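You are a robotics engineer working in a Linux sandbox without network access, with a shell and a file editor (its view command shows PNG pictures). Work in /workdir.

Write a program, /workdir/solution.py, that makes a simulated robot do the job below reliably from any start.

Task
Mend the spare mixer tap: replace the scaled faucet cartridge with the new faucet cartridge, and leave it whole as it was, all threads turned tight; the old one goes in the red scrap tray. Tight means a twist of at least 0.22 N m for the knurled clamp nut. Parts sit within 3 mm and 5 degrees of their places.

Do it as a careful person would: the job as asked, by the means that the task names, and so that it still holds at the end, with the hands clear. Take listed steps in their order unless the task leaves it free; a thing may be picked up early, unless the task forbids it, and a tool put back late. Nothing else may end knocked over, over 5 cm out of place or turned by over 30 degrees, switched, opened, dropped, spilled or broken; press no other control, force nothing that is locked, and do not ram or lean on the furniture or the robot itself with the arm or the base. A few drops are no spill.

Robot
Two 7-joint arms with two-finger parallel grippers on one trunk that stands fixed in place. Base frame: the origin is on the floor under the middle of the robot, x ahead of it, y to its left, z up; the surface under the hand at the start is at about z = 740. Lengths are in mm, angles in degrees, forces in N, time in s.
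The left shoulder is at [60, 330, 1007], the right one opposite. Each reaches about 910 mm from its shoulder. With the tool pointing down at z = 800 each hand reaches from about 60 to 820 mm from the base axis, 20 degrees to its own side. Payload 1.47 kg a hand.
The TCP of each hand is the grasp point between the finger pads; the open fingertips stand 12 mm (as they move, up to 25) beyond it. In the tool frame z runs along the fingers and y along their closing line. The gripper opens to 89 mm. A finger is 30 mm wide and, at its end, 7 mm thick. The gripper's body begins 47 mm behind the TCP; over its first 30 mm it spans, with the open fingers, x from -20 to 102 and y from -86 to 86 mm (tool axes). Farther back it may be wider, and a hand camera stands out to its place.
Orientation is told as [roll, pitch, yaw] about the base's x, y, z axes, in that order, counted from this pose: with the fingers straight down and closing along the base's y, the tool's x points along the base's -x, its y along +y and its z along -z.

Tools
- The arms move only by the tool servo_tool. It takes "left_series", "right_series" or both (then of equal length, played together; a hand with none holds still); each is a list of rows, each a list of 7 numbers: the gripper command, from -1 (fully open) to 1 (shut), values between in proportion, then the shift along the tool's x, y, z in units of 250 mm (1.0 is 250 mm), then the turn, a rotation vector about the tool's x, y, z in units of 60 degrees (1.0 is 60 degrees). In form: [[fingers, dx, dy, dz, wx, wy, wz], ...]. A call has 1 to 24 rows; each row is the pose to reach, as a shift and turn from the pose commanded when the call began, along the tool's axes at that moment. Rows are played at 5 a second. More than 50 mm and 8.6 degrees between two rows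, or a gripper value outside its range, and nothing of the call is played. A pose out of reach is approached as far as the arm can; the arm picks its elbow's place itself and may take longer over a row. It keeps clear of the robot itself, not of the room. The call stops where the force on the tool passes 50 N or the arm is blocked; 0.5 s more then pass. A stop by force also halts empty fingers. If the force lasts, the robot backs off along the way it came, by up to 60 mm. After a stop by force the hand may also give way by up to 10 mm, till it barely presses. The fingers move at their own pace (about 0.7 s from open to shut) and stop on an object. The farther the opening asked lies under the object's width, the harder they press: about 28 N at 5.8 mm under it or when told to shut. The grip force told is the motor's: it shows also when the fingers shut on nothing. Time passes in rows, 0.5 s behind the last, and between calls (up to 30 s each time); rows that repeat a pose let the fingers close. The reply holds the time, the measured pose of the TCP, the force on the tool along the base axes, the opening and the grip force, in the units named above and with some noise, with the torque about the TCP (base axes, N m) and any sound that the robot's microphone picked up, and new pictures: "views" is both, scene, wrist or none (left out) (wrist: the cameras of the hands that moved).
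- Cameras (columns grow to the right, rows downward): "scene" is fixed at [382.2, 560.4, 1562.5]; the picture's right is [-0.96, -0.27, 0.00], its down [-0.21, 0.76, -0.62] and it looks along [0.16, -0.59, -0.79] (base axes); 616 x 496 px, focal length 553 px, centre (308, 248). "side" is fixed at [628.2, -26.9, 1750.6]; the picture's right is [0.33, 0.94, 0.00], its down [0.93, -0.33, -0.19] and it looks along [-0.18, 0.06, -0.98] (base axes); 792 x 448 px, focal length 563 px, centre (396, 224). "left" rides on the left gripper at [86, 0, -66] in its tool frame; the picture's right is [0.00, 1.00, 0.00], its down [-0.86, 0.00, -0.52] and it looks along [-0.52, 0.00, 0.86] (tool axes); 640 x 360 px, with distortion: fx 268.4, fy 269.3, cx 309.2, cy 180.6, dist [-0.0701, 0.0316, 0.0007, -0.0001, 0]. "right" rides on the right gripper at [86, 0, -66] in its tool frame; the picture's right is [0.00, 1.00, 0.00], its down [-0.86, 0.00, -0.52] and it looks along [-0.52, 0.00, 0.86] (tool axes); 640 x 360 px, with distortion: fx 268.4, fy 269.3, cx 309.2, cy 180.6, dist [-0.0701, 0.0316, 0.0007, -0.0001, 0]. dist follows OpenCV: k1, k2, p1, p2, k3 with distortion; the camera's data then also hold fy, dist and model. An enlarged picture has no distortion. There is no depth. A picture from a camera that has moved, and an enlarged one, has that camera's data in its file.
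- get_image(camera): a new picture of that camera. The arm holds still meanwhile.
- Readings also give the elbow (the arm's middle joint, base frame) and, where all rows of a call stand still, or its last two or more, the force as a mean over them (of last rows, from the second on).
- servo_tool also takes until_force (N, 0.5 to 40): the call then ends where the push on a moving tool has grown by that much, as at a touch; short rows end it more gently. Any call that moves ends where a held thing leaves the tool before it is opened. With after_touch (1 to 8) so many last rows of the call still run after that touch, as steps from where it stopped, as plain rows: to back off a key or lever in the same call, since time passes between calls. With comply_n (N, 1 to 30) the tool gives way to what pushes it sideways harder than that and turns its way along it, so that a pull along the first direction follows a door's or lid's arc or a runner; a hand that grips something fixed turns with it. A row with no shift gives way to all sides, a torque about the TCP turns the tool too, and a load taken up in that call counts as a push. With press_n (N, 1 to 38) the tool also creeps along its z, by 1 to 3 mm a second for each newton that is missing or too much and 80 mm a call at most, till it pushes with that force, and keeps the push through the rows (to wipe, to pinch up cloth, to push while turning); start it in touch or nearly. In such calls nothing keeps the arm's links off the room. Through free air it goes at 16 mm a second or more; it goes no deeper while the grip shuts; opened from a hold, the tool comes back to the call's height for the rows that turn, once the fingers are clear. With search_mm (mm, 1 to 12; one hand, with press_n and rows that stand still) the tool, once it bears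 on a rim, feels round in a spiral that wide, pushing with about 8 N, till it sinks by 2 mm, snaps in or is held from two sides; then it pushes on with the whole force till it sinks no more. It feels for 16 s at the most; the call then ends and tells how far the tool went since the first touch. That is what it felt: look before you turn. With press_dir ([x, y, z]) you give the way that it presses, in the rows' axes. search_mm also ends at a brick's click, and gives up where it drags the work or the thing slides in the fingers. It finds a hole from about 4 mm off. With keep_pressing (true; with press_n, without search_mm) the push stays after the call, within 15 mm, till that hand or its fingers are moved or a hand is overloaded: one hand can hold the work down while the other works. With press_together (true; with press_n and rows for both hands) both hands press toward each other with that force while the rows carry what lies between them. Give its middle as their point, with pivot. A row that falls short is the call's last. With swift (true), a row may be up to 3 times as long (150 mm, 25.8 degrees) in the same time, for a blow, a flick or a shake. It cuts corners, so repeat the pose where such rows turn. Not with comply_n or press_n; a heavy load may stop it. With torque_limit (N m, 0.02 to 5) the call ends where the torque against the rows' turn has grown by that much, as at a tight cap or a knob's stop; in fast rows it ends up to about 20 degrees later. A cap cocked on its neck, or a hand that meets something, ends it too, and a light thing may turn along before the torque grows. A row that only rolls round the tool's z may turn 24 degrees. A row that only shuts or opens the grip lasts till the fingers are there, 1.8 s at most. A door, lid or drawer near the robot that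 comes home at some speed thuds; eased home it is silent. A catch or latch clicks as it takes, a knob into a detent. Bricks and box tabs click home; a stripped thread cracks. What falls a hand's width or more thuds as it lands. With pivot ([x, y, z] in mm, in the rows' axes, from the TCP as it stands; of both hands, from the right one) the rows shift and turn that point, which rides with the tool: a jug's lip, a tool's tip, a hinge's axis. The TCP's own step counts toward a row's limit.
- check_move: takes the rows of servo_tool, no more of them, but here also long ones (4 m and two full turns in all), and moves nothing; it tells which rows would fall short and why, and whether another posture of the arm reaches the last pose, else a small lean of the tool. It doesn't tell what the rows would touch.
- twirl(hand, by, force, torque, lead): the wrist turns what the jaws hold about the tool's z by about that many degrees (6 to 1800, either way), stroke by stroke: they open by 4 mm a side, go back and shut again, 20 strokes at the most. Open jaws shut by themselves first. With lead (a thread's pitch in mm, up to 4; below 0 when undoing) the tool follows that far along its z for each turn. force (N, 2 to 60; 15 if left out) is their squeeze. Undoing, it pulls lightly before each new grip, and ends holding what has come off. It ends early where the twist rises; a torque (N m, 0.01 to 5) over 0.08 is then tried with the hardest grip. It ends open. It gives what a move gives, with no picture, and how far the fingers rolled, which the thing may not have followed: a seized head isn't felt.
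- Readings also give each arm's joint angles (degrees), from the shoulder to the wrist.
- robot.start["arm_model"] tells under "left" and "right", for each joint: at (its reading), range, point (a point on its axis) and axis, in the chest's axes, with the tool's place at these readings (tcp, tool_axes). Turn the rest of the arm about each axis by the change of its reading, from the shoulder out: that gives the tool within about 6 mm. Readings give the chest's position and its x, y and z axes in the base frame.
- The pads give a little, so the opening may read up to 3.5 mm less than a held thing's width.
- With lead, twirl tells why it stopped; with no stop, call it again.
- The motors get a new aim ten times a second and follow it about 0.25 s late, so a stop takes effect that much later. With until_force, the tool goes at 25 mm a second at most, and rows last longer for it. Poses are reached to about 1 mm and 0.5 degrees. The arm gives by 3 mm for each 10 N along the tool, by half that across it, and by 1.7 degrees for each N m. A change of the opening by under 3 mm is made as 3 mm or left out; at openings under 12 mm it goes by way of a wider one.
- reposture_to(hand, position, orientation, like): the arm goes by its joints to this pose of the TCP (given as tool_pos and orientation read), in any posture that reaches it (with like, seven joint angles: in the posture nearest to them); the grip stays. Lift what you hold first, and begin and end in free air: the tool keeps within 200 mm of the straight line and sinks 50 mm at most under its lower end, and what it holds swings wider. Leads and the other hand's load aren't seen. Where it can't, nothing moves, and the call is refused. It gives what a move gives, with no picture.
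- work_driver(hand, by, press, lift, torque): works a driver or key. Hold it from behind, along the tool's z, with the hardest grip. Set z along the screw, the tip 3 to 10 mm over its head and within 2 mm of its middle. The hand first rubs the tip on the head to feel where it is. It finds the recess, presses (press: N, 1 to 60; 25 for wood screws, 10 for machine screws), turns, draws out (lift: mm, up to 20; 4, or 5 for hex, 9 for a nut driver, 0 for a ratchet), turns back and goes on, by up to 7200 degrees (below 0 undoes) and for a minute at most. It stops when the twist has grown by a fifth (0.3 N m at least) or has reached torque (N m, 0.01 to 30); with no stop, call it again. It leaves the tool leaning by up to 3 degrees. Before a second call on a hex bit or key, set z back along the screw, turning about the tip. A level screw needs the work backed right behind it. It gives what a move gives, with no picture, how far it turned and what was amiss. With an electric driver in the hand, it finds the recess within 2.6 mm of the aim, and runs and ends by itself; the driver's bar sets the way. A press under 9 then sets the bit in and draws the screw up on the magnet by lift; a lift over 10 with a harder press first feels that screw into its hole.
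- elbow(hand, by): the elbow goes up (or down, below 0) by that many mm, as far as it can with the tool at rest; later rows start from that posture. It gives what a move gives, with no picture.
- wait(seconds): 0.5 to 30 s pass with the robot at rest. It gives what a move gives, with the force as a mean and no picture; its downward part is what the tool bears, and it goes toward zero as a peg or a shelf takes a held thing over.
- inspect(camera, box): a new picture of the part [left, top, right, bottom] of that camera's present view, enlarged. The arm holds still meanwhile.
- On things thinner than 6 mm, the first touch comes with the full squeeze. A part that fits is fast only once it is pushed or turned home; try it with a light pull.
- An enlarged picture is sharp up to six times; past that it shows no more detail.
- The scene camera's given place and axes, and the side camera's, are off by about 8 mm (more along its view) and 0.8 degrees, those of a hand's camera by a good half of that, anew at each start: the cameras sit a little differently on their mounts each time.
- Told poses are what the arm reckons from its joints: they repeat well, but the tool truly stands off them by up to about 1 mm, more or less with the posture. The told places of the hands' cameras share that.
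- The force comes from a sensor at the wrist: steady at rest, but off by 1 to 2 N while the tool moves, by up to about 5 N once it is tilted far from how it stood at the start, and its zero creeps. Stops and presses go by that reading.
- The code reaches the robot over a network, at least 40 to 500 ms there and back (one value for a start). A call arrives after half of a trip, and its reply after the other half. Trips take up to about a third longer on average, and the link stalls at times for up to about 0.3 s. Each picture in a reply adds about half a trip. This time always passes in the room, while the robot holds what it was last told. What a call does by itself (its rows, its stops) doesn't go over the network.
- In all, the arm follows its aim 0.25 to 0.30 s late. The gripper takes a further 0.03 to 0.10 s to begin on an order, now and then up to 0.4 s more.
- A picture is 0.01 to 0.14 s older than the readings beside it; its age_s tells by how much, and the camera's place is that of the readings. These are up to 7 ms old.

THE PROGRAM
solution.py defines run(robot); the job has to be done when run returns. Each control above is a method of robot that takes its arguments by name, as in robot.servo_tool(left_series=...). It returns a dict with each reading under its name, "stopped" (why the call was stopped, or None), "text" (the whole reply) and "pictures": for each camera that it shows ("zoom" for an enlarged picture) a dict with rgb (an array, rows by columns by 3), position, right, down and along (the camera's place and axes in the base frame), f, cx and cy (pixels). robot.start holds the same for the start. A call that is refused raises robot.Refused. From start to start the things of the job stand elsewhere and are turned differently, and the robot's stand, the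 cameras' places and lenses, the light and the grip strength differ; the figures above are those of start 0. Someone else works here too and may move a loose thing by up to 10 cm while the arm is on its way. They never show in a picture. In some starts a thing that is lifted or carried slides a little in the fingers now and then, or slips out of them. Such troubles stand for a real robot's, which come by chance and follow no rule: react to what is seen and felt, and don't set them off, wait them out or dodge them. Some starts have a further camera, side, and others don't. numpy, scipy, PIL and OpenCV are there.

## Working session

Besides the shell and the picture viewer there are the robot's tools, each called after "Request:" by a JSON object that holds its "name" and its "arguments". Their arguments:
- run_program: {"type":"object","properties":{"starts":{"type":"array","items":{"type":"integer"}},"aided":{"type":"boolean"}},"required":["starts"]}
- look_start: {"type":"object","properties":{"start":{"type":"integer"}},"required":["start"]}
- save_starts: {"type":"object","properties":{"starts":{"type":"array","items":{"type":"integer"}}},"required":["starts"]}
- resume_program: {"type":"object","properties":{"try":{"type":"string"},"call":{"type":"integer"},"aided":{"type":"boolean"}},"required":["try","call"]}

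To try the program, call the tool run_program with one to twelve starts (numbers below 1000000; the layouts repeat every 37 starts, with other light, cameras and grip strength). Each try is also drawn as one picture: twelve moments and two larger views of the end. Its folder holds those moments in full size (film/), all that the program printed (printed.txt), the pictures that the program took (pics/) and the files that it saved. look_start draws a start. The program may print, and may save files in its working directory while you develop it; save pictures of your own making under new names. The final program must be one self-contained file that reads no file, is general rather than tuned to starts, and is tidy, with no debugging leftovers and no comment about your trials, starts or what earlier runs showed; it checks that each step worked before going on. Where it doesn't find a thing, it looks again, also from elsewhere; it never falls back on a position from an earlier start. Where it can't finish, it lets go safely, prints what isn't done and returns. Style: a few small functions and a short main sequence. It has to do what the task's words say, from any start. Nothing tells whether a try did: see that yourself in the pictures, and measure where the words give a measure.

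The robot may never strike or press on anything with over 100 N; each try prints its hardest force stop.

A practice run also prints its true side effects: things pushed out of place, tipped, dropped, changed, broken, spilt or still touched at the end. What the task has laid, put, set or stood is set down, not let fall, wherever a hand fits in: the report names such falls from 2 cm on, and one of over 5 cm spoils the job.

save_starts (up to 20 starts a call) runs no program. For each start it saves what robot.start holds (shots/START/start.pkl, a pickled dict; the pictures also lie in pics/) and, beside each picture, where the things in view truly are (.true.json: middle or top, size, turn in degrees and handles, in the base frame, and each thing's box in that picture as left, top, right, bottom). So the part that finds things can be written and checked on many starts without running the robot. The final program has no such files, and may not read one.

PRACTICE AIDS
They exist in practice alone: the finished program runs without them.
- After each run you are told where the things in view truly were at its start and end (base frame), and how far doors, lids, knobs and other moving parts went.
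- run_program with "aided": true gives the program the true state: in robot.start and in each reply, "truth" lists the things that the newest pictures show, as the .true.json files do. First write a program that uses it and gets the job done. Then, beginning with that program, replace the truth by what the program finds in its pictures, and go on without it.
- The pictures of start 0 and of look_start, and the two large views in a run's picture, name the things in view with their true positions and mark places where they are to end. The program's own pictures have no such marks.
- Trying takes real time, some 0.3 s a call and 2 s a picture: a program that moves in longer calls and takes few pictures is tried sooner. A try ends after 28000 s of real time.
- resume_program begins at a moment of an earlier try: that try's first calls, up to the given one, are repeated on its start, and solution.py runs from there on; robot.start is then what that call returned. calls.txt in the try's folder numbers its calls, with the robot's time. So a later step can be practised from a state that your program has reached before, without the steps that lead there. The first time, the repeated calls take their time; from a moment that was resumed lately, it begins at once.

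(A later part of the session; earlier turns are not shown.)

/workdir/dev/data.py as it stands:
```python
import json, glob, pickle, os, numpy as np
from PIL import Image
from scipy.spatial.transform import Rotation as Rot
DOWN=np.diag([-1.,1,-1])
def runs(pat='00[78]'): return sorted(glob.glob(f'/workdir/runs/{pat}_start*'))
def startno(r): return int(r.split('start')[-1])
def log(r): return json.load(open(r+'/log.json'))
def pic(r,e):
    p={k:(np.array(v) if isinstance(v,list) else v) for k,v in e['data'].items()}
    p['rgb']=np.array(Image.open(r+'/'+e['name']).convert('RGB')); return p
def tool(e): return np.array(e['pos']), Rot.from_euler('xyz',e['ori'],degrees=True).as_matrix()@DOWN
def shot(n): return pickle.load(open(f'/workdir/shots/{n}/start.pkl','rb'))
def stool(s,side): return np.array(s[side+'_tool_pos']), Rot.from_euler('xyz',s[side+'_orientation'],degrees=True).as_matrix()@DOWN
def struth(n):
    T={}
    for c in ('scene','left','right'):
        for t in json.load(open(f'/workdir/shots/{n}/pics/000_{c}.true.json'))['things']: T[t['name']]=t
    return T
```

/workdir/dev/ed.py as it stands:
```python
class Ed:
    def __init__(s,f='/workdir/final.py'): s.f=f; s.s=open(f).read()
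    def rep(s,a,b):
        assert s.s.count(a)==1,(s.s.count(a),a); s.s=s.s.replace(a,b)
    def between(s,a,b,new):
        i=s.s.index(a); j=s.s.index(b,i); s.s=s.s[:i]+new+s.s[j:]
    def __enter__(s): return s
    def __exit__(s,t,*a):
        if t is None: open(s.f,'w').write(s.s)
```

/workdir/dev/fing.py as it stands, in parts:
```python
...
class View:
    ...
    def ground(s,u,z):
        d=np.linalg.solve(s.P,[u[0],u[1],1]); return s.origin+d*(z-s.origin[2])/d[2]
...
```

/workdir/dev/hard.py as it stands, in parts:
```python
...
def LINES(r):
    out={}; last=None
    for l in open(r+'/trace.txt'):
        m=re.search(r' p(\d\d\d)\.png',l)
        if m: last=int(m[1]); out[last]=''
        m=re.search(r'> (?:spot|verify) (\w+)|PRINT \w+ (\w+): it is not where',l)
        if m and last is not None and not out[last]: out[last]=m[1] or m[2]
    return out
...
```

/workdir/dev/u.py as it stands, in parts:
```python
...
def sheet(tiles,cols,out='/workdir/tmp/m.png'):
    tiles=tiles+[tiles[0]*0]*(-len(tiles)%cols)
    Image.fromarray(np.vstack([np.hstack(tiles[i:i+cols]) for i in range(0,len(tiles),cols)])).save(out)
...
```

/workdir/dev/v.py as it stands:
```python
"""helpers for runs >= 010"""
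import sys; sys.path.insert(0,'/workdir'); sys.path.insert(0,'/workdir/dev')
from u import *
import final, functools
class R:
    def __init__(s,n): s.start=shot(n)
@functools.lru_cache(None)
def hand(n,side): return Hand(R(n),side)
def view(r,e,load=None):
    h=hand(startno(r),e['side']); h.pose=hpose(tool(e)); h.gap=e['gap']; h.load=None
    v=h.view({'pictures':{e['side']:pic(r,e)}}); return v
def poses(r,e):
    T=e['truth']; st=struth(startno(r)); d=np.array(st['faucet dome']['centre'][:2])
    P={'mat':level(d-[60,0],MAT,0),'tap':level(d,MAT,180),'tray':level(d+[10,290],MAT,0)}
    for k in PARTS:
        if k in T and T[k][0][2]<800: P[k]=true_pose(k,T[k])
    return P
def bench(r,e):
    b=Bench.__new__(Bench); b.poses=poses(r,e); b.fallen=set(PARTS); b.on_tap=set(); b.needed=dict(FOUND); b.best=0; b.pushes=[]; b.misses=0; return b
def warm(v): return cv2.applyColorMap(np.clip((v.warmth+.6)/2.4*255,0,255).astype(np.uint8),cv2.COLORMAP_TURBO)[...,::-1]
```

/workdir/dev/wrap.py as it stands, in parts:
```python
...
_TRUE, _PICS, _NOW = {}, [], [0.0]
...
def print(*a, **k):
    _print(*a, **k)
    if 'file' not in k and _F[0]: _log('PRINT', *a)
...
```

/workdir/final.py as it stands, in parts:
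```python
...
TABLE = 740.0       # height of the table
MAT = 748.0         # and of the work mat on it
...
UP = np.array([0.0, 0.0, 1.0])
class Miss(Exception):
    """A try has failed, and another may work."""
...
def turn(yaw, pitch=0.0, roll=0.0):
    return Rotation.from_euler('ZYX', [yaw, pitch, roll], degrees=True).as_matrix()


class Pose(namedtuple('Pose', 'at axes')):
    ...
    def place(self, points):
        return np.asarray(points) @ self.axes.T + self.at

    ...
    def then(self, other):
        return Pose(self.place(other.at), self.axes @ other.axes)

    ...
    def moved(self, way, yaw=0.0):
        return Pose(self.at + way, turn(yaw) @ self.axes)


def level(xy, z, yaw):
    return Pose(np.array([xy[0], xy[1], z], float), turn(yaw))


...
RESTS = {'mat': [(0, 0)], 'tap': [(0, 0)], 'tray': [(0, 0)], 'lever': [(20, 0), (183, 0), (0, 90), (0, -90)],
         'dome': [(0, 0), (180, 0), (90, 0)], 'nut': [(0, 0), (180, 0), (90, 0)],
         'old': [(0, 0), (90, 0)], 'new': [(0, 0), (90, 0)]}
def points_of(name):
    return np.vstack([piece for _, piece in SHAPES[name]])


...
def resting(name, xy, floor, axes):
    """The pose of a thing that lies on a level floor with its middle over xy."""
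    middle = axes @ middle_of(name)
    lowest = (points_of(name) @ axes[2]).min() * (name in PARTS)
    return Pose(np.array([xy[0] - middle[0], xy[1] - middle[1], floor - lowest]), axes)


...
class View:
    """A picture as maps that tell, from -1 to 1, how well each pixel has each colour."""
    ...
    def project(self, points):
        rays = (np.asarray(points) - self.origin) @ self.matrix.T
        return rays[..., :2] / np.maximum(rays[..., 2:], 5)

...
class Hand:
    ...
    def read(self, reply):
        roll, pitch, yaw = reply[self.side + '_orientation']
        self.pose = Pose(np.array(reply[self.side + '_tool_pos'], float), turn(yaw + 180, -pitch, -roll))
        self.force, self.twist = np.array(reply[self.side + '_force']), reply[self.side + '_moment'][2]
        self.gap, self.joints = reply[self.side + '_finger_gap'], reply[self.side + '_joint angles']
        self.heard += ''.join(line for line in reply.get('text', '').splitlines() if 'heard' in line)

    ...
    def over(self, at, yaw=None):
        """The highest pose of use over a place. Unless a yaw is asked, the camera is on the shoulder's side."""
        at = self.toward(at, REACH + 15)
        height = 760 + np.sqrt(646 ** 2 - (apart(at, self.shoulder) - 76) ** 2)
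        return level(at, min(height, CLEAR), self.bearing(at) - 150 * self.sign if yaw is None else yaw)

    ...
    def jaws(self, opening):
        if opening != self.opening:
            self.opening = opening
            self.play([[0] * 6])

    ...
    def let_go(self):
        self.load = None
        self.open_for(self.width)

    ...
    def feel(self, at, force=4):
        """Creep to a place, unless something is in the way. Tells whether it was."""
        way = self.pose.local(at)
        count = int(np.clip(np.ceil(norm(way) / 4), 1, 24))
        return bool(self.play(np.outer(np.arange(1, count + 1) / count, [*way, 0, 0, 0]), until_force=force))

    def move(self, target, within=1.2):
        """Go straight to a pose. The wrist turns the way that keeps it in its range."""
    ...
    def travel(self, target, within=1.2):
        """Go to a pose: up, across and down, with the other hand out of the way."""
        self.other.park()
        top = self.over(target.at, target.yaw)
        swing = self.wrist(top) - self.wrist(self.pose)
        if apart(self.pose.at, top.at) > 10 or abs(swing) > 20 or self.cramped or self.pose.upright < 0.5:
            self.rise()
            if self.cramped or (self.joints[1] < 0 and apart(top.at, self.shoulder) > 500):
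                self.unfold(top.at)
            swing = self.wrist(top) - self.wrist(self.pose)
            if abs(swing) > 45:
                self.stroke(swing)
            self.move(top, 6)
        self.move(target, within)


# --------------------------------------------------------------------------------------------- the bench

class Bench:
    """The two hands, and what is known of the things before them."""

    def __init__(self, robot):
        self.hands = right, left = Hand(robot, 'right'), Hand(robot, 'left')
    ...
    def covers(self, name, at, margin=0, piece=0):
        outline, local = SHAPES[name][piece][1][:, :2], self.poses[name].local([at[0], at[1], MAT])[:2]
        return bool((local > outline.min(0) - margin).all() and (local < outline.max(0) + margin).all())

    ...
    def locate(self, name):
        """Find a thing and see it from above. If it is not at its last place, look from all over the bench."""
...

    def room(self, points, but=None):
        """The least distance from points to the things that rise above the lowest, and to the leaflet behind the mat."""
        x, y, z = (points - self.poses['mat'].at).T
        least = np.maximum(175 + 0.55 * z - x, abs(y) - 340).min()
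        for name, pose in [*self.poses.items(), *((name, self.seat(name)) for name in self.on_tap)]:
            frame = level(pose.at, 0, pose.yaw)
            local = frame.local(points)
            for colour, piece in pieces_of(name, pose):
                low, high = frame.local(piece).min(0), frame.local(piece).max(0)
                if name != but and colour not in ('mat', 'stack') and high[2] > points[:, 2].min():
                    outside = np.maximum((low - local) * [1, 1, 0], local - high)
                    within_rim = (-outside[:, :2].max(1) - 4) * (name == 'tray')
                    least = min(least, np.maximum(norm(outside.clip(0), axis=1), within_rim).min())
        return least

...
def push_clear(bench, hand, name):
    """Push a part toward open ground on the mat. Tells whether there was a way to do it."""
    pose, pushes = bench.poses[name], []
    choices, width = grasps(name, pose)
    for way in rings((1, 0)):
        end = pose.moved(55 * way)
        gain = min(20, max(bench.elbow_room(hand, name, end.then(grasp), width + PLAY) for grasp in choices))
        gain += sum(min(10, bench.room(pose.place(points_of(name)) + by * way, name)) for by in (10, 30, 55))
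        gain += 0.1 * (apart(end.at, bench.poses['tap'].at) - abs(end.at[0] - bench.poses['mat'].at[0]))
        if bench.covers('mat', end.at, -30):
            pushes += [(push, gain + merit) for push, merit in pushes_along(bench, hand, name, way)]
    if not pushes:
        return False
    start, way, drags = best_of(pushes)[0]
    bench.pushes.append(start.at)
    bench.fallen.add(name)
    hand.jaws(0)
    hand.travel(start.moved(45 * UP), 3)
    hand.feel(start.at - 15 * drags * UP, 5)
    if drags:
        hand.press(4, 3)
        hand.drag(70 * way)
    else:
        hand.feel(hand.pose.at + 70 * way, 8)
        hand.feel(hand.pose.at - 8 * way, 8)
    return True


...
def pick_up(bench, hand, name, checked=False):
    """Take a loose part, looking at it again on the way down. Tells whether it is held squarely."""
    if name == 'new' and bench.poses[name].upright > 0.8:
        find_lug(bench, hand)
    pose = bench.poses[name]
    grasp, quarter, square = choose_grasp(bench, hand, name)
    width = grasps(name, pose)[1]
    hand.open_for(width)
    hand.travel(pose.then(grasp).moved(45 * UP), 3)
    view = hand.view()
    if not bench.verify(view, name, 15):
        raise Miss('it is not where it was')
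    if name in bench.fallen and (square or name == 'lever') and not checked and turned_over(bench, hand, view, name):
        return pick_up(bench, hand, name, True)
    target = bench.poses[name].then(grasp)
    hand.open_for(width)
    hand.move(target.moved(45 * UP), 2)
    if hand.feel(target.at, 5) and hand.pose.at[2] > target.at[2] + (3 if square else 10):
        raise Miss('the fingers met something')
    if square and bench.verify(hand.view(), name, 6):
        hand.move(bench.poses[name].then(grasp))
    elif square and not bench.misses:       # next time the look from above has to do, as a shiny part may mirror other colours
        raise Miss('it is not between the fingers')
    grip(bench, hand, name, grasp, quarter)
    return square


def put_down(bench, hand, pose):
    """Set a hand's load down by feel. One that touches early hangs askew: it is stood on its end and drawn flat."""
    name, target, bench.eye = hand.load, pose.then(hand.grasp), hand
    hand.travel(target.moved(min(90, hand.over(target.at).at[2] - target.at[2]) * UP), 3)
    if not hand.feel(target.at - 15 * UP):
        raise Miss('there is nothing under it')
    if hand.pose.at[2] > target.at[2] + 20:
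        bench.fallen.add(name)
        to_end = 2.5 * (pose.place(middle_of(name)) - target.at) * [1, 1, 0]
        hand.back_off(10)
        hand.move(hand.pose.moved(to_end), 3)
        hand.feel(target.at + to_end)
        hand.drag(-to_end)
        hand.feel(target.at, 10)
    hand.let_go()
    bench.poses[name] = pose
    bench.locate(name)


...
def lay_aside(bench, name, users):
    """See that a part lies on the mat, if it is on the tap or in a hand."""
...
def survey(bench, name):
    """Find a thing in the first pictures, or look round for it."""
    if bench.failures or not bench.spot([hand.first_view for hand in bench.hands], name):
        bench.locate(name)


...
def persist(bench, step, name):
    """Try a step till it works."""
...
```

View /workdir/tmp/m.png

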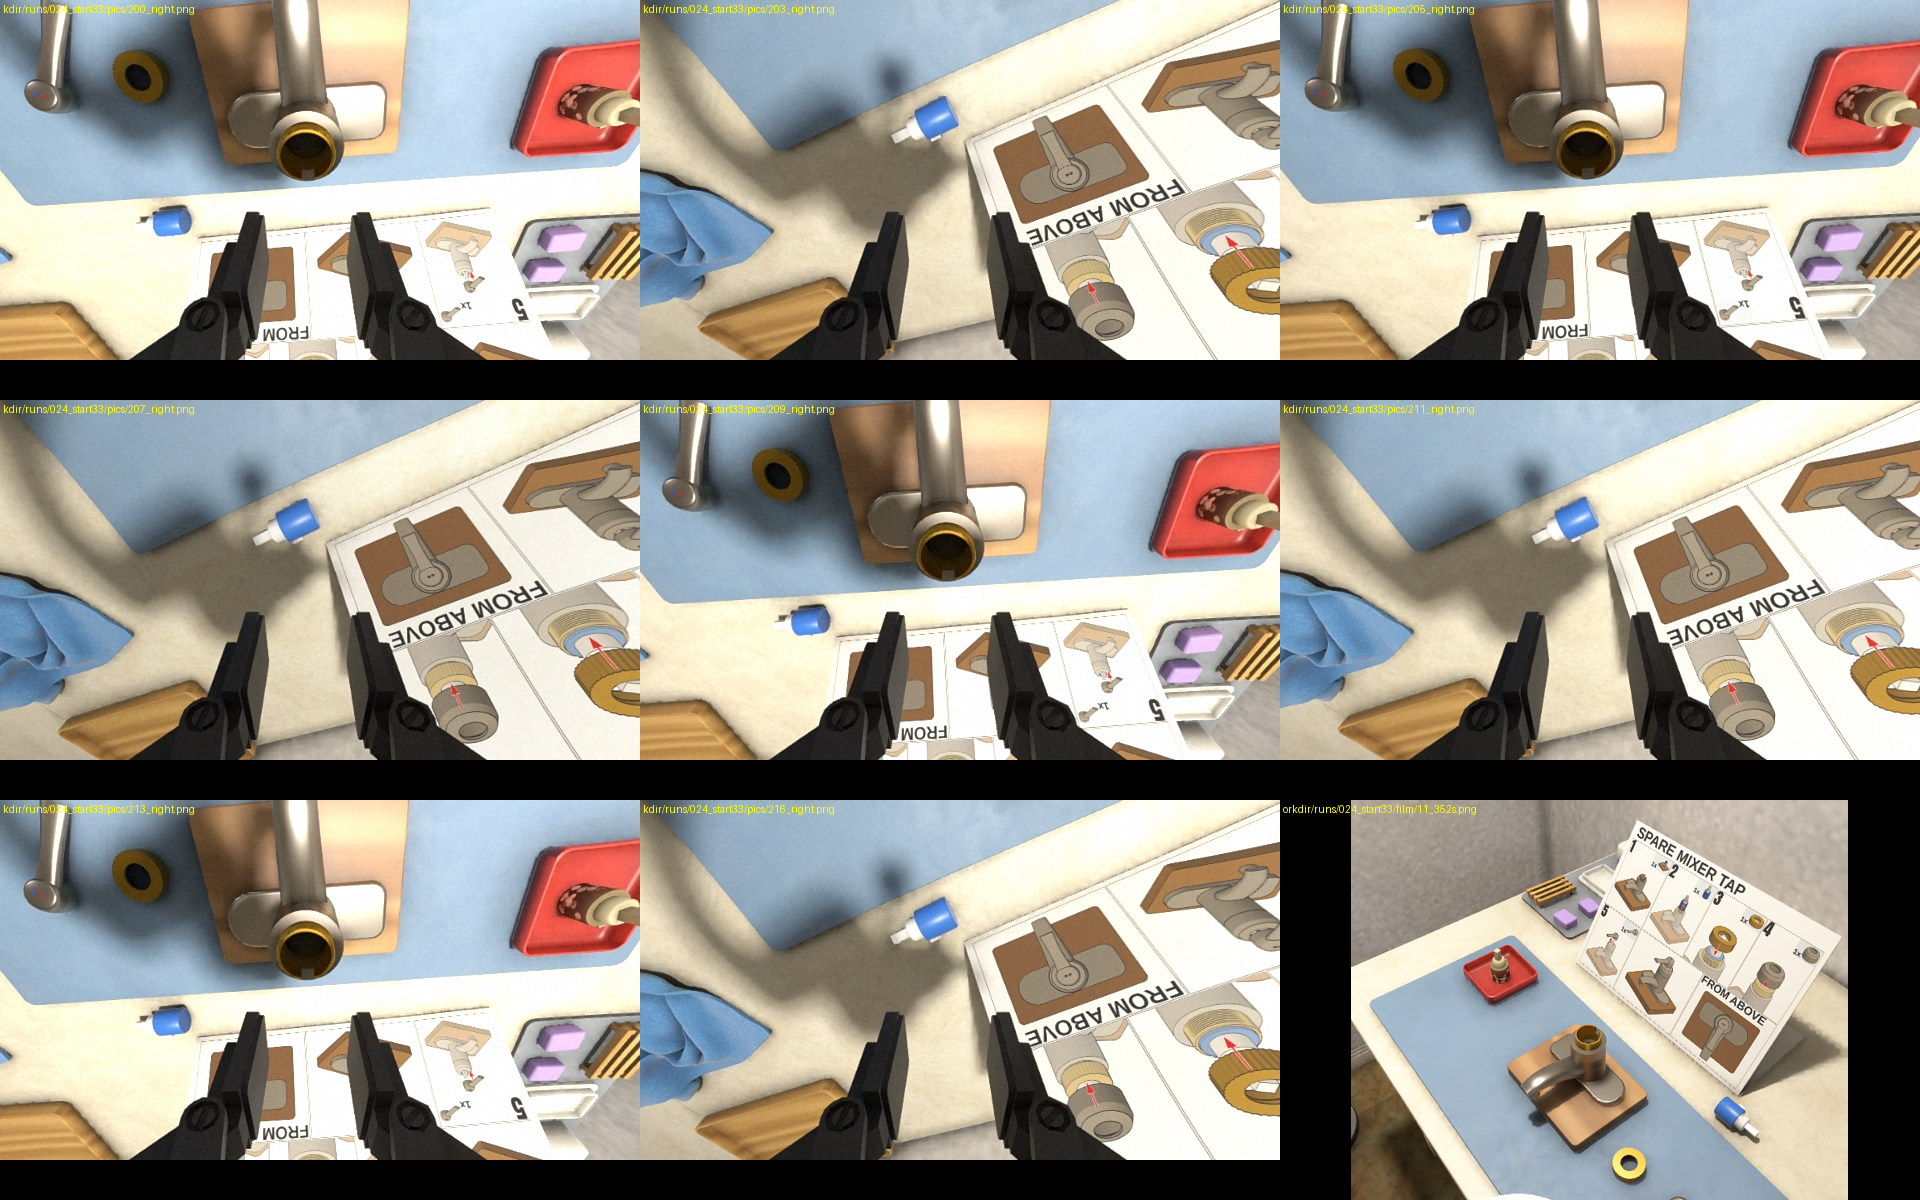

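```bash
cd /workdir/dev && export OMP_NUM_THREADS=1 && cat u.py | head -50; ls ../shots | tr '\n' ' '; python - <<'EOF'
import glob,json,numpy as np,os
for d in sorted(glob.glob('/workdir/shots/*'),key=lambda p:int(os.path.basename(p))):
    T={}
    for f in glob.glob(d+'/**/*.true.json',recursive=True):
        J=json.load(open(f)); J=J if isinstance(J,list) else J.get('things',J)
        for t in (J if isinstance(J,list) else J.values()): T[t['name']]=t
    k=[k for k in T if 'leaflet' in k]
    if 'faucet dome' in T:
        m=np.array(T['faucet dome']['centre'][:2])-[60,0]
        print(os.path.basename(d),m.round(),[((np.array(T[x]['centre'])-[*m,0]).round(),T[x].get('size'),T[x].get('yaw')) for x in k])
EOF
```

```text
import sys; sys.path.insert(0,'/workdir')
from final import *
from data import *
import time
FL=np.diag([1.,-1,-1])
def hpose(pr): return Pose(pr[0],pr[1]@FL)
H=dict(lever=31,dome=33,nut=16,old=72,new=72)
def true_pose(name,t):
    c,yaw,tilt=t; c=np.array(c,float)
    if name=='tap': return level(c[:2]+35*np.array([-np.sin(np.radians(yaw)),np.cos(np.radians(yaw))]),MAT,yaw-90)
    if name=='tray': return level(c,MAT,yaw)
    if name=='lever':
        A=turn(yaw-90,tilt); return Pose(c-A@[33.7,0,15.5],A)
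    A=turn(yaw+90,tilt); return Pose(c-A@[0,0,H[name]/2],A)
def overlay(v,pieces,size=320,warm=False,draw=True):
    pts=v.project(np.vstack([p for _,p in pieces])); c=(pts.min(0)+pts.max(0))/2; h=np.ptp(pts,axis=0).max()*.62; k=size/2/h
    A=np.array([[k,0,size/2-k*c[0]],[0,k,size/2-k*c[1]]])
    src=cv2.applyColorMap(np.clip((v.warmth+.6)/2.4*255,0,255).astype(np.uint8),cv2.COLORMAP_TURBO)[...,::-1] if warm else (255*(v.rgb/255.)**.6).astype(np.uint8)
    im=cv2.warpAffine(np.ascontiguousarray(src),A,(size,size),flags=cv2.INTER_LINEAR)
    for _,p in pieces*draw:
        cv2.polylines(im,[cv2.convexHull(np.round((v.project(p)*k+A[:,2])*16).astype(np.int32))],True,(255,0,255),1,cv2.LINE_AA,4)
    return im
def sheet(tiles,cols,out='/workdir/tmp/m.png'):
    tiles=tiles+[tiles[0]*0]*(-len(tiles)%cols)
    Image.fromarray(np.vstack([np.hstack(tiles[i:i+cols]) for i in range(0,len(tiles),cols)])).save(out)
OFF={1:(-1.3,.2),10:(-1,.6),11:(-1,-1.1),12:(-.7,-.3),14:(0,.3),18:(2.1,-.2),2:(.4,-.5),4:(1.8,.2),6:(-1.8,.1),7:(1.1,1.1),8:(-.2,-.8),9:(-1,-.7)}
0 1 10 11 12 13 14 15 16 17 18 19 2 3 4 5 6 7 8 9 0 [498. -20.] []
1 [ 498. -170.] []
2 [ 548. -120.] []
3 [ 598. -170.] []
4 [598. -70.] []
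5 [ 548. -120.] []
6 [598.  30.] []
7 [ 548. -120.] []
8 [548. -20.] []
9 [ 548. -170.] []
10 [598.  30.] []
11 [ 548. -170.] []
12 [ 498. -170.] []
13 [ 648. -120.] []
14 [598. -70.] []
15 [498. -70.] []
16 [ 548. -120.] []
17 [548.  30.] []
18 [ 598. -170.] []
19 [598.  30.] []
```

```bash
cd /workdir/dev && export OMP_NUM_THREADS=1 && cat > leaf.py <<'EOF'
from v import *
import re
T=[]; seen=set()
for r in runs('020')+runs('017')+runs('014'):
    n=startno(r)%37
    if n in seen: continue
    L=log(r); tr=open(r+'/trace.txt').read()
    m=re.findall(r'> spot tap True p(\d+) (\S+) (\S+)',tr)
    if len(m)<3: continue
    i,x,y=int(m[2][0]),float(m[2][1]),float(m[2][2]); e=L[i]; seen.add(n)
    v=View(pic(r,e)); c=np.array([x-60,y]); S=0.6
    X,Y=np.meshgrid(np.arange(330,120,-1/S),np.arange(420,-420,-1/S),indexing='ij')
    P=np.stack([X+c[0],Y+c[1],X*0+TABLE],-1); uv=v.project(P).astype(np.float32)
    im=cv2.remap((255*(v.rgb/255.)**1.8).astype(np.uint8),uv[...,0],uv[...,1],cv2.INTER_LINEAR)
    for xx in (160,200,240): cv2.line(im,(0,int((330-xx)*S)),(2000,int((330-xx)*S)),(255,0,0),1)
    for yy in (-300,-200,0,200,300): cv2.line(im,(int((420-yy)*S),0),(int((420-yy)*S),500),(0,160,0),1)
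    cv2.putText(im,f'{n} {c.round()}',(2,12),0,.45,(255,0,255),1); T.append(im)
print(len(T)); sheet(T,4)
EOF
python leaf.py
```

```text
25
```

View /workdir/tmp/m.png

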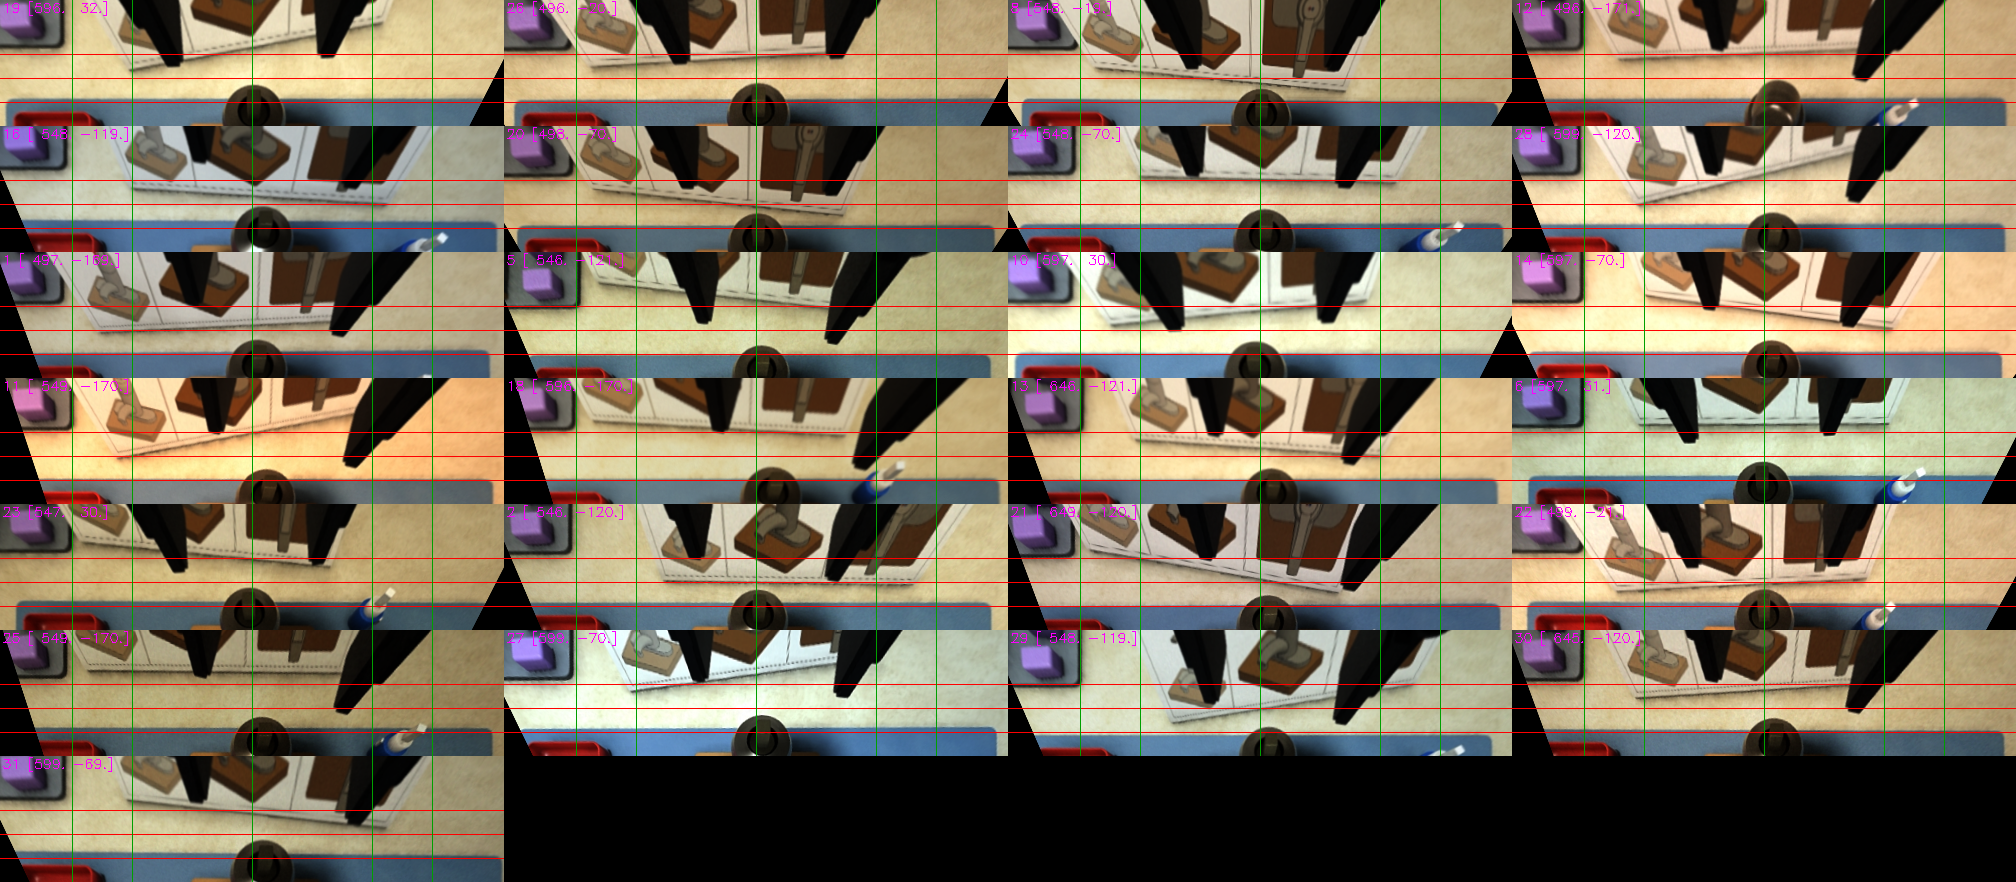

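```bash
cd /workdir/dev && cat > e7.py <<'EOF'
from ed import *
with Ed() as e:
    e.rep('''        self.move(target, within)


# ----''','''        self.move(target, within)

    def lower(self, target, beyond=0):
        """Go over a pose and creep down to it, or a little beyond. Tells whether something was in the way."""
        self.travel(target.moved(np.clip(self.over(target.at).at[2] - target.at[2], 0, 90) * UP), 3)
        return self.feel(target.at - beyond * UP)


# ----''')
    e.rep('''    hand.travel(target.moved(min(90, hand.over(target.at).at[2] - target.at[2]) * UP), 3)
    if not hand.feel(target.at - 15 * UP):
''','''    if not hand.lower(target, 15):
''')
    e.rep('''    hand.travel(start.moved(45 * UP), 3)
    hand.feel(start.at - 15 * drags * UP, 5)
''','''    hand.lower(start, 15 * drags)
''')
    e.rep('''    hand.travel(pose.then(grasp).moved(45 * UP), 3)
''','''    if square:
        hand.travel(pose.then(grasp).moved(45 * UP), 3)
    elif hand.lower(pose.then(grasp).moved(45 * UP)):
        raise Miss('the hand met something')
''')
    e.rep('''    def room(self, points, but=None):
        """The least distance from points to the things that rise above the lowest, and to the leaflet behind the mat."""
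        x, y, z = (points - self.poses['mat'].at).T
        least = np.maximum(175 + 0.55 * z - x, abs(y) - 340).min()
''','''    def leaflet_room(self, points, part):
        """How far points are from where the leaflet may lean behind the mat. A part that has rolled there shows free ground."""
        middle, foot = self.poses['mat'].at, 175
        if self.misses > 1 and part in self.poses:
            foot = max(foot, self.poses[part].place(points_of(part))[:, 0].max() - middle[0] + 38)
        x, y, z = (points - middle).T
        return np.maximum(foot + 0.55 * z - x, abs(y) - 340).min()

    def room(self, points, but=None):
        """The least distance from points to the leaflet and to the things that rise above the lowest."""
        least = self.leaflet_room(points, but)
''')
    e.rep("        if bench.covers('mat', end.at, -30):","        if any(bench.covers('mat', pose.at + by * way, -30) for by in (55, 110)):")
EOF
python e7.py; cd ..; sed -n 135,152p runs/024_start33/calls.txt | tr '\n' ';'; cat dev/near.py; cat dev/wrap.py
```

```text
135 246.2 s servo_tool;136 247.9 s servo_tool;137 249.1 s servo_tool;138 249.2 s get_image;139 250.5 s servo_tool;140 252.1 s servo_tool;141 253.3 s servo_tool;142 253.4 s get_image;143 254.7 s servo_tool;144 256.9 s servo_tool;145 258.6 s servo_tool;146 258.6 s get_image;147 261.8 s servo_tool;148 261.8 s get_image;149 263.1 s servo_tool;150 264.4 s servo_tool;151 265.8 s servo_tool;152 267.1 s servo_tool;

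# ---- development experiment: drop parts round the tap's base and recover them
_LIMIT = 740
def _take(bench, name):
    bench.eye = bench.worker
    if not any(hand.load == name for hand in bench.hands):
        bench.locate(name); pick_up(bench, bench.eye, name)
def _recover(bench, name):
    if name not in bench.on_tap: _take(bench, name)
    lay_aside(bench, name, [bench.worker])
def _run(robot):
    global TRIES
    bench = Bench(robot); TRIES = 8
    seed = int(abs(robot.start['left_tool_pos'][0] * 10 + robot.start['right_tool_pos'][1] * 1000)) + _SEED
    rng = np.random.default_rng(seed)
    names = [['lever', 'new'], ['lever', 'dome'], ['lever', 'dome', 'nut'], ['new', 'lever', 'dome'], ['lever', 'dome', 'nut', 'old'], ['dome', 'lever']][seed % 6]
    count = seed // 6
    for step in [(survey, 'mat'), (survey, 'tap'), (survey, 'tray'), (survey, 'new'), (approach, 'tap')] + [(remove, n) for n in ('lever', 'dome', 'nut', 'old') if n in names]:
        persist(bench, *step)
    names = names[::-1]
    while names and _NOW[0] < _LIMIT - 90:
        name = names.pop(0)
        try:
            persist(bench, _take, name)
            hand = next(hand for hand in bench.hands if hand.load)
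            count += 1
            for k in range(800):
                at = bench.poses['tap'].at + [rng.uniform(-105, 25), rng.choice([-1, 1]) * rng.uniform(45, 110), 0]
                pose = level(at, rng.uniform(835, 900), rng.uniform(0, 360))
                if count % 2 and k < 300:
                    at = bench.poses['tap'].at + [rng.uniform(-160, 60), -rng.uniform(405, 445) if hand.sign < 0 else rng.uniform(402, 415), 0]
                    pose = level(at, rng.uniform(775, 830) + hand.grasp.at[2], rng.uniform(0, 360))
                if apart(at, hand.shoulder) < REACH and bench.elbow_room(hand, name, pose, hand.width + PLAY) > 8 and \
                        bench.room(pose.place(hand.grasp.local(points_of(name))), name) > 6: break
            else: pose = hand.over(bench.poses['tap'].at + [-60, 70 * hand.sign, 0])
            try:
                hand.travel(pose, 4); hand.load = None; hand.jaws(hand.width + 12); hand.let_go()
            except Miss as miss: print('CARRY', miss)
            print('DROPPED', name); bench.fallen.add(name)
            persist(bench, _recover, name)
            print('RECOVERED', name); names.append(name)
        except Stuck as stuck:
            print('FAILED', name, stuck); bench.pushes = []; bench.misses = 0
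            if name not in bench.poses: bench.on_tap.discard(name)
            for hand in bench.hands:
                if hand.load: return
_SEED = 7


# ======================================================================= development logging (not in the final file)
import json as _json, inspect as _inspect, traceback as _tb
from PIL import Image as _Image
_SHORT = {'spare faucet lever': 'lever', 'faucet dome': 'dome', 'knurled clamp nut': 'nut', 'scaled faucet cartridge': 'old',
          'new faucet cartridge': 'new', 'spare mixer tap': 'tap', 'scrap': 'tray'}
_TRUE, _PICS, _NOW = {}, [], [0.0]
_F, _LIMIT = [None], 1100
def _log(*a):
    print(f'[{_NOW[0]:.1f}]', *a, file=_F[0], flush=True)
def _r(v, n=1): return ' '.join(f'{x:.{n}f}' for x in np.ravel(v))
def _where():
    names = [f.function for f in _inspect.stack(0)[2:] if not f.function.startswith(('_', '<'))]
    return '/'.join(reversed([n for n in names if n not in ('play', 'persist', 'run', 'call')][:4]))
class _Robot:
    def __init__(s, robot):
        s.robot, s.start, s.Refused, s.n = robot, robot.start, robot.Refused, 0
        s.note(robot.start); s.last = robot.start
    def note(s, r):
        new = ''
        for t in r.get('truth') or []:
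            n = _SHORT.get(t['name'])
            if n:
                v = (t.get('centre') or t['top'], t['yaw'], t.get('tilt', 0))
                if n not in _TRUE or np.abs(np.subtract(v[0], _TRUE[n][0])).max() > .4 or abs(v[1] - _TRUE[n][1]) > 1 or abs(v[2] - _TRUE[n][2]) > 1:
                    new += f' {n}:{_r(v[0])} y{v[1]:.0f} t{v[2]:.0f}'; _TRUE[n] = v
        return new
    def __getattr__(s, name):
        def call(**kw):
            where = _where(); s.n += 1
            if _NOW[0] > _LIMIT: raise TimeoutError('development time limit')
            try: r = getattr(s.robot, name)(**kw)
            except s.Refused as e:
                _log(where, name, 'REFUSED', e); raise
            if name == 'get_image':
                new = s.note(r); k = kw['camera']; p = r['pictures'][k]; f = f'p{len(_PICS):03d}.png'; _Image.fromarray(p['rgb']).save(f); l = s.last
                _log(f'#{s.n}', where, k[0], f, '|', new)
                _PICS.append(dict(name=f, tag=where, side=k, pos=list(l[k + '_tool_pos']), ori=list(l[k + '_orientation']), gap=l[k + '_finger_gap'], truth=dict(_TRUE), time=l['time'],
                                  data={q: (v.tolist() if isinstance(v, np.ndarray) else v) for q, v in p.items() if q != 'rgb'}))
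                _json.dump(_PICS, open('log.json', 'w'))
                return r
            if 'time' not in r:
                _log(where, name, r.get('text')); return r
            s.last = r
            _NOW[0] = r['time']; new = s.note(r)
            sides = [k for k in ('left', 'right') if k + '_series' in kw or kw.get('hand') == k or kw.get('camera') == k]
            ex = [l[:130] for l in r['text'].split('\n') if l and not l.startswith(('left_', 'right_', 'chest', 'time')) and 'joints allow' not in l]
            opts = ' '.join(f'{k}={v}' for k, v in kw.items() if not k.endswith('_series') and k not in ('camera', 'hand', 'position', 'orientation', 'like'))
            for k in sides:
                g = lambda q: r[k + '_' + q]
                _log(f'#{s.n}', where, k[0], len(kw.get(k + '_series', [])), opts, f'P {_r(g("tool_pos"))} O {_r(g("orientation"))} F {_r(g("force"))} M {_r(g("moment"), 2)} gap {g("finger_gap")} gf {g("gripper_force")} J {_r(g("joint angles"), 0)} |', new, *(ex if name != 'get_image' else []))
            return r
        return call
def _trace(f, show):
    def _g(*a, **k):
        out = f(*a, **k); _log('  >', f.__name__, show(a, out)); return out
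    _g.__name__ = f.__name__
    return _g
def _pose(p): return 'None' if p is None else f'{_r(p.at)} yaw {p.yaw:.1f} up {_r(p.axes[2], 2)}'
refine_ = refine
Bench.spot = _trace(Bench.spot, lambda a, o: f'{a[2]} {o} p{len(_PICS) - 1} ' + (f'{_pose(a[0].poses[a[2]])} s{max(v.match(pieces_of(a[2], a[0].poses[a[2]])) for v in a[1]):.2f}' if a[2] in a[0].poses else ''))
Bench.verify = _trace(Bench.verify, lambda a, o: f'{a[2]} {o} p{len(_PICS) - 1} {_pose(a[0].poses[a[2]])}')
feel_top = _trace(feel_top, lambda a, o: f'{a[1]} {o:.1f} seated {a[0].seated} axis {_pose(a[0].poses["tap"])}')
turned_over = _trace(turned_over, lambda a, o: f'{a[3]} {o} {_pose(a[0].poses[a[3]])}')
choose_grasp = _trace(choose_grasp, lambda a, o: f'{a[2]} square {o[2]} q {o[1]} hand {_pose(a[0].poses[a[2]].then(o[0]))}')
push_clear = _trace(push_clear, lambda a, o: f'{a[2]} {o}')
find_lug = _trace(find_lug, lambda a, o: _pose(a[0].poses['new']))
_run, _print = run, print
def print(*a, **k):
    _print(*a, **k)
    if 'file' not in k and _F[0]: _log('PRINT', *a)
def run(robot):
    _F[0] = open('trace.txt', 'w')
    try: _run(_Robot(robot))
    except Exception:
        _log(_tb.format_exc()); _print(_tb.format_exc()[-600:])
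    _print('time', _NOW[0])
```

Request:
{"name": "save_starts", "arguments": {"starts": [33]}}

```text
shots/33: start.pkl, pics/000_scene.true.json, pics/000_right.true.json, pics/000_left.true.json, pics/000_side.true.json
```

```bash
cd /workdir && cat > dev/rear.py <<'EOF'


# ---- development experiment: resume start 33, recover the cartridge, then stage parts behind the mat
import pickle as _pickle
_LIMIT = 1000
def _take(bench, name):
    bench.eye = bench.worker
    if not any(hand.load == name for hand in bench.hands):
        bench.locate(name); pick_up(bench, bench.eye, name)
def _recover(bench, name):
    _take(bench, name); lay_aside(bench, name, [bench.worker])
def _run(robot):
    global TRIES
    TRIES = 8
    now = robot.start
    robot.start = _pickle.load(open('/workdir/shots/33/start.pkl', 'rb'))
    bench = Bench(robot)
    for name in ('mat', 'tap', 'tray'): survey(bench, name)
    for hand in bench.hands: hand.read(now); hand.opening = round(hand.gap)
    bench.worker = bench.eye = hand = bench.hands[0]
    bench.on_tap, bench.seated, bench.fallen = set(), {84: -0.3}, {'new'}
    for name, xy, yaw in (('lever', (538, -312), 152), ('nut', (558, -232), 0), ('dome', (479, -392), 0), ('old', (619, 219), 0), ('new', (700, -270), 0)):
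        bench.poses[name] = resting(name, xy, MAT, turn(yaw, *RESTS[name][0]))
    bench.misses = 1
    try: persist(bench, fit, 'new'); print('FITTED')
    except Stuck as stuck: print('FAILED', stuck); return
    for name, x, y in (('dome', 188, -110), ('lever', 185, -300), ('nut', 190, -40), ('dome', 165, -280), ('lever', 180, -130)):
        if _NOW[0] > _LIMIT - 110: break
        try:
            persist(bench, _take, name)
            at = bench.poses['mat'].at + [x, y, 0]
            pose = level(at, 770 + hand.grasp.at[2], 180 if name != 'lever' else 215)
            try:
                hand.travel(pose, 4); hand.load = None; hand.jaws(hand.width + 12); hand.let_go()
            except Miss as miss: print('CARRY', miss)
            print('DROPPED', name); bench.fallen.add(name); bench.misses = 1
            persist(bench, _recover, name)
            print('RECOVERED', name)
        except Stuck as stuck:
            print('FAILED', name, stuck); bench.pushes = []; bench.misses = 0
            if hand.load: return
EOF
cat final.py dev/wrap.py dev/rear.py > solution.py; python -m py_compile solution.py
```

```text
(no output)
```

Request:
{"name": "resume_program", "arguments": {"try": "024_start33", "call": 159, "aided": true}}

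```text
start 33: the program ran to its end; ended at 1002 s after 371 calls; force stops 0; side effects: fr board is still touched; picture: runs/026_start33/film.png
truly, at the start (base frame, mm): new faucet cartridge middle [646.0, -248.0, 784.0], turned -164.0 degrees; faucet dome middle [608.0, -70.0, 869.0], turned -90.0 degrees; spare faucet lever middle [574.0, -70.0, 906.0], turned -90.0 degrees; scrap top [618.0, 220.0, 752.0], turned -90.0 degrees
truly, at the end (base frame, mm): new faucet cartridge middle [609.0, -70.0, 868.0], turned -90.0 degrees; knurled clamp nut middle [732.0, -114.0, 748.0], turned 33.0 degrees; faucet dome middle [735.0, -186.0, 756.0], turned 92.0 degrees; spare faucet lever middle [535.0, -334.0, 757.0], turned -118.0 degrees; scaled faucet cartridge middle [619.0, 219.0, 788.0], turned -71.0 degrees; scrap top [618.0, 220.0, 752.0], turned -90.0 degrees; spare mixer tap middle [573.0, -70.0, 807.0], turned -90.0 degrees; faucet leaflet middle [871.0, -32.0, 873.0], turned -87.0 degrees; faucet board middle [548.0, -70.0, 744.0], turned -90.0 degrees; red scrap tray middle [618.0, 220.0, 760.0], turned -90.0 degrees; lavender guest soap middle [817.0, 280.0, 759.0], turned -86.0 degrees; lavender guest soap middle [883.0, 280.0, 759.0], turned -93.0 degrees
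fit new: there is no room to take it
fit new: it is not where it was
fit new: it is not where it was
fit new: it had to be pushed clear
FITTED
DROPPED dome
_recover dome: cannot see the dome
_recover dome: it is not where it was
_recover dome: it is not where it was
_recover dome: it had to be pushed clear
_recover dome: it is not where it was
_recover dome: it had to be pushed clear
_recover dome: it is not where it was
_recover dome: it had to be pushed clear
FAILED dome 8 tries have failed
DROPPED lever
_recover lever: it had to be pushed clear
RECOVERED lever
DROPPED nut
_recover nut: there is no room to take it
_recover nut: it had to be pushed clear
_recover nut: it is not where it was
_recover nut: it had to be pushed clear
^^^^^^^^^^^^^^^^^
  File "solution.py", line 710, in grip
    hand.shut(name)
    ~~~~~~~~~^^^^^^
  File "solution.py", line 449, in shut
    self.jaws(0)
    ~~~~~~~~~^^^
  File "solution.py", line 440, in jaws
    self.play([[0] * 6])
    ~~~~~~~~~^^^^^^^^^^^
  File "solution.py", line 427, in play
    reply = self.robot.servo_tool(**{self.side + '_series': series}, **options)
  File "solution.py", line 1217, in call
    if _NOW[0] > _LIMIT: raise TimeoutError('development time limit')
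                         ^^^^^^^^^^^^^^^^^^^^^^^^^^^^^^^^^^^^^^^^^^^^
TimeoutError: development time limit

time 1002.0
```

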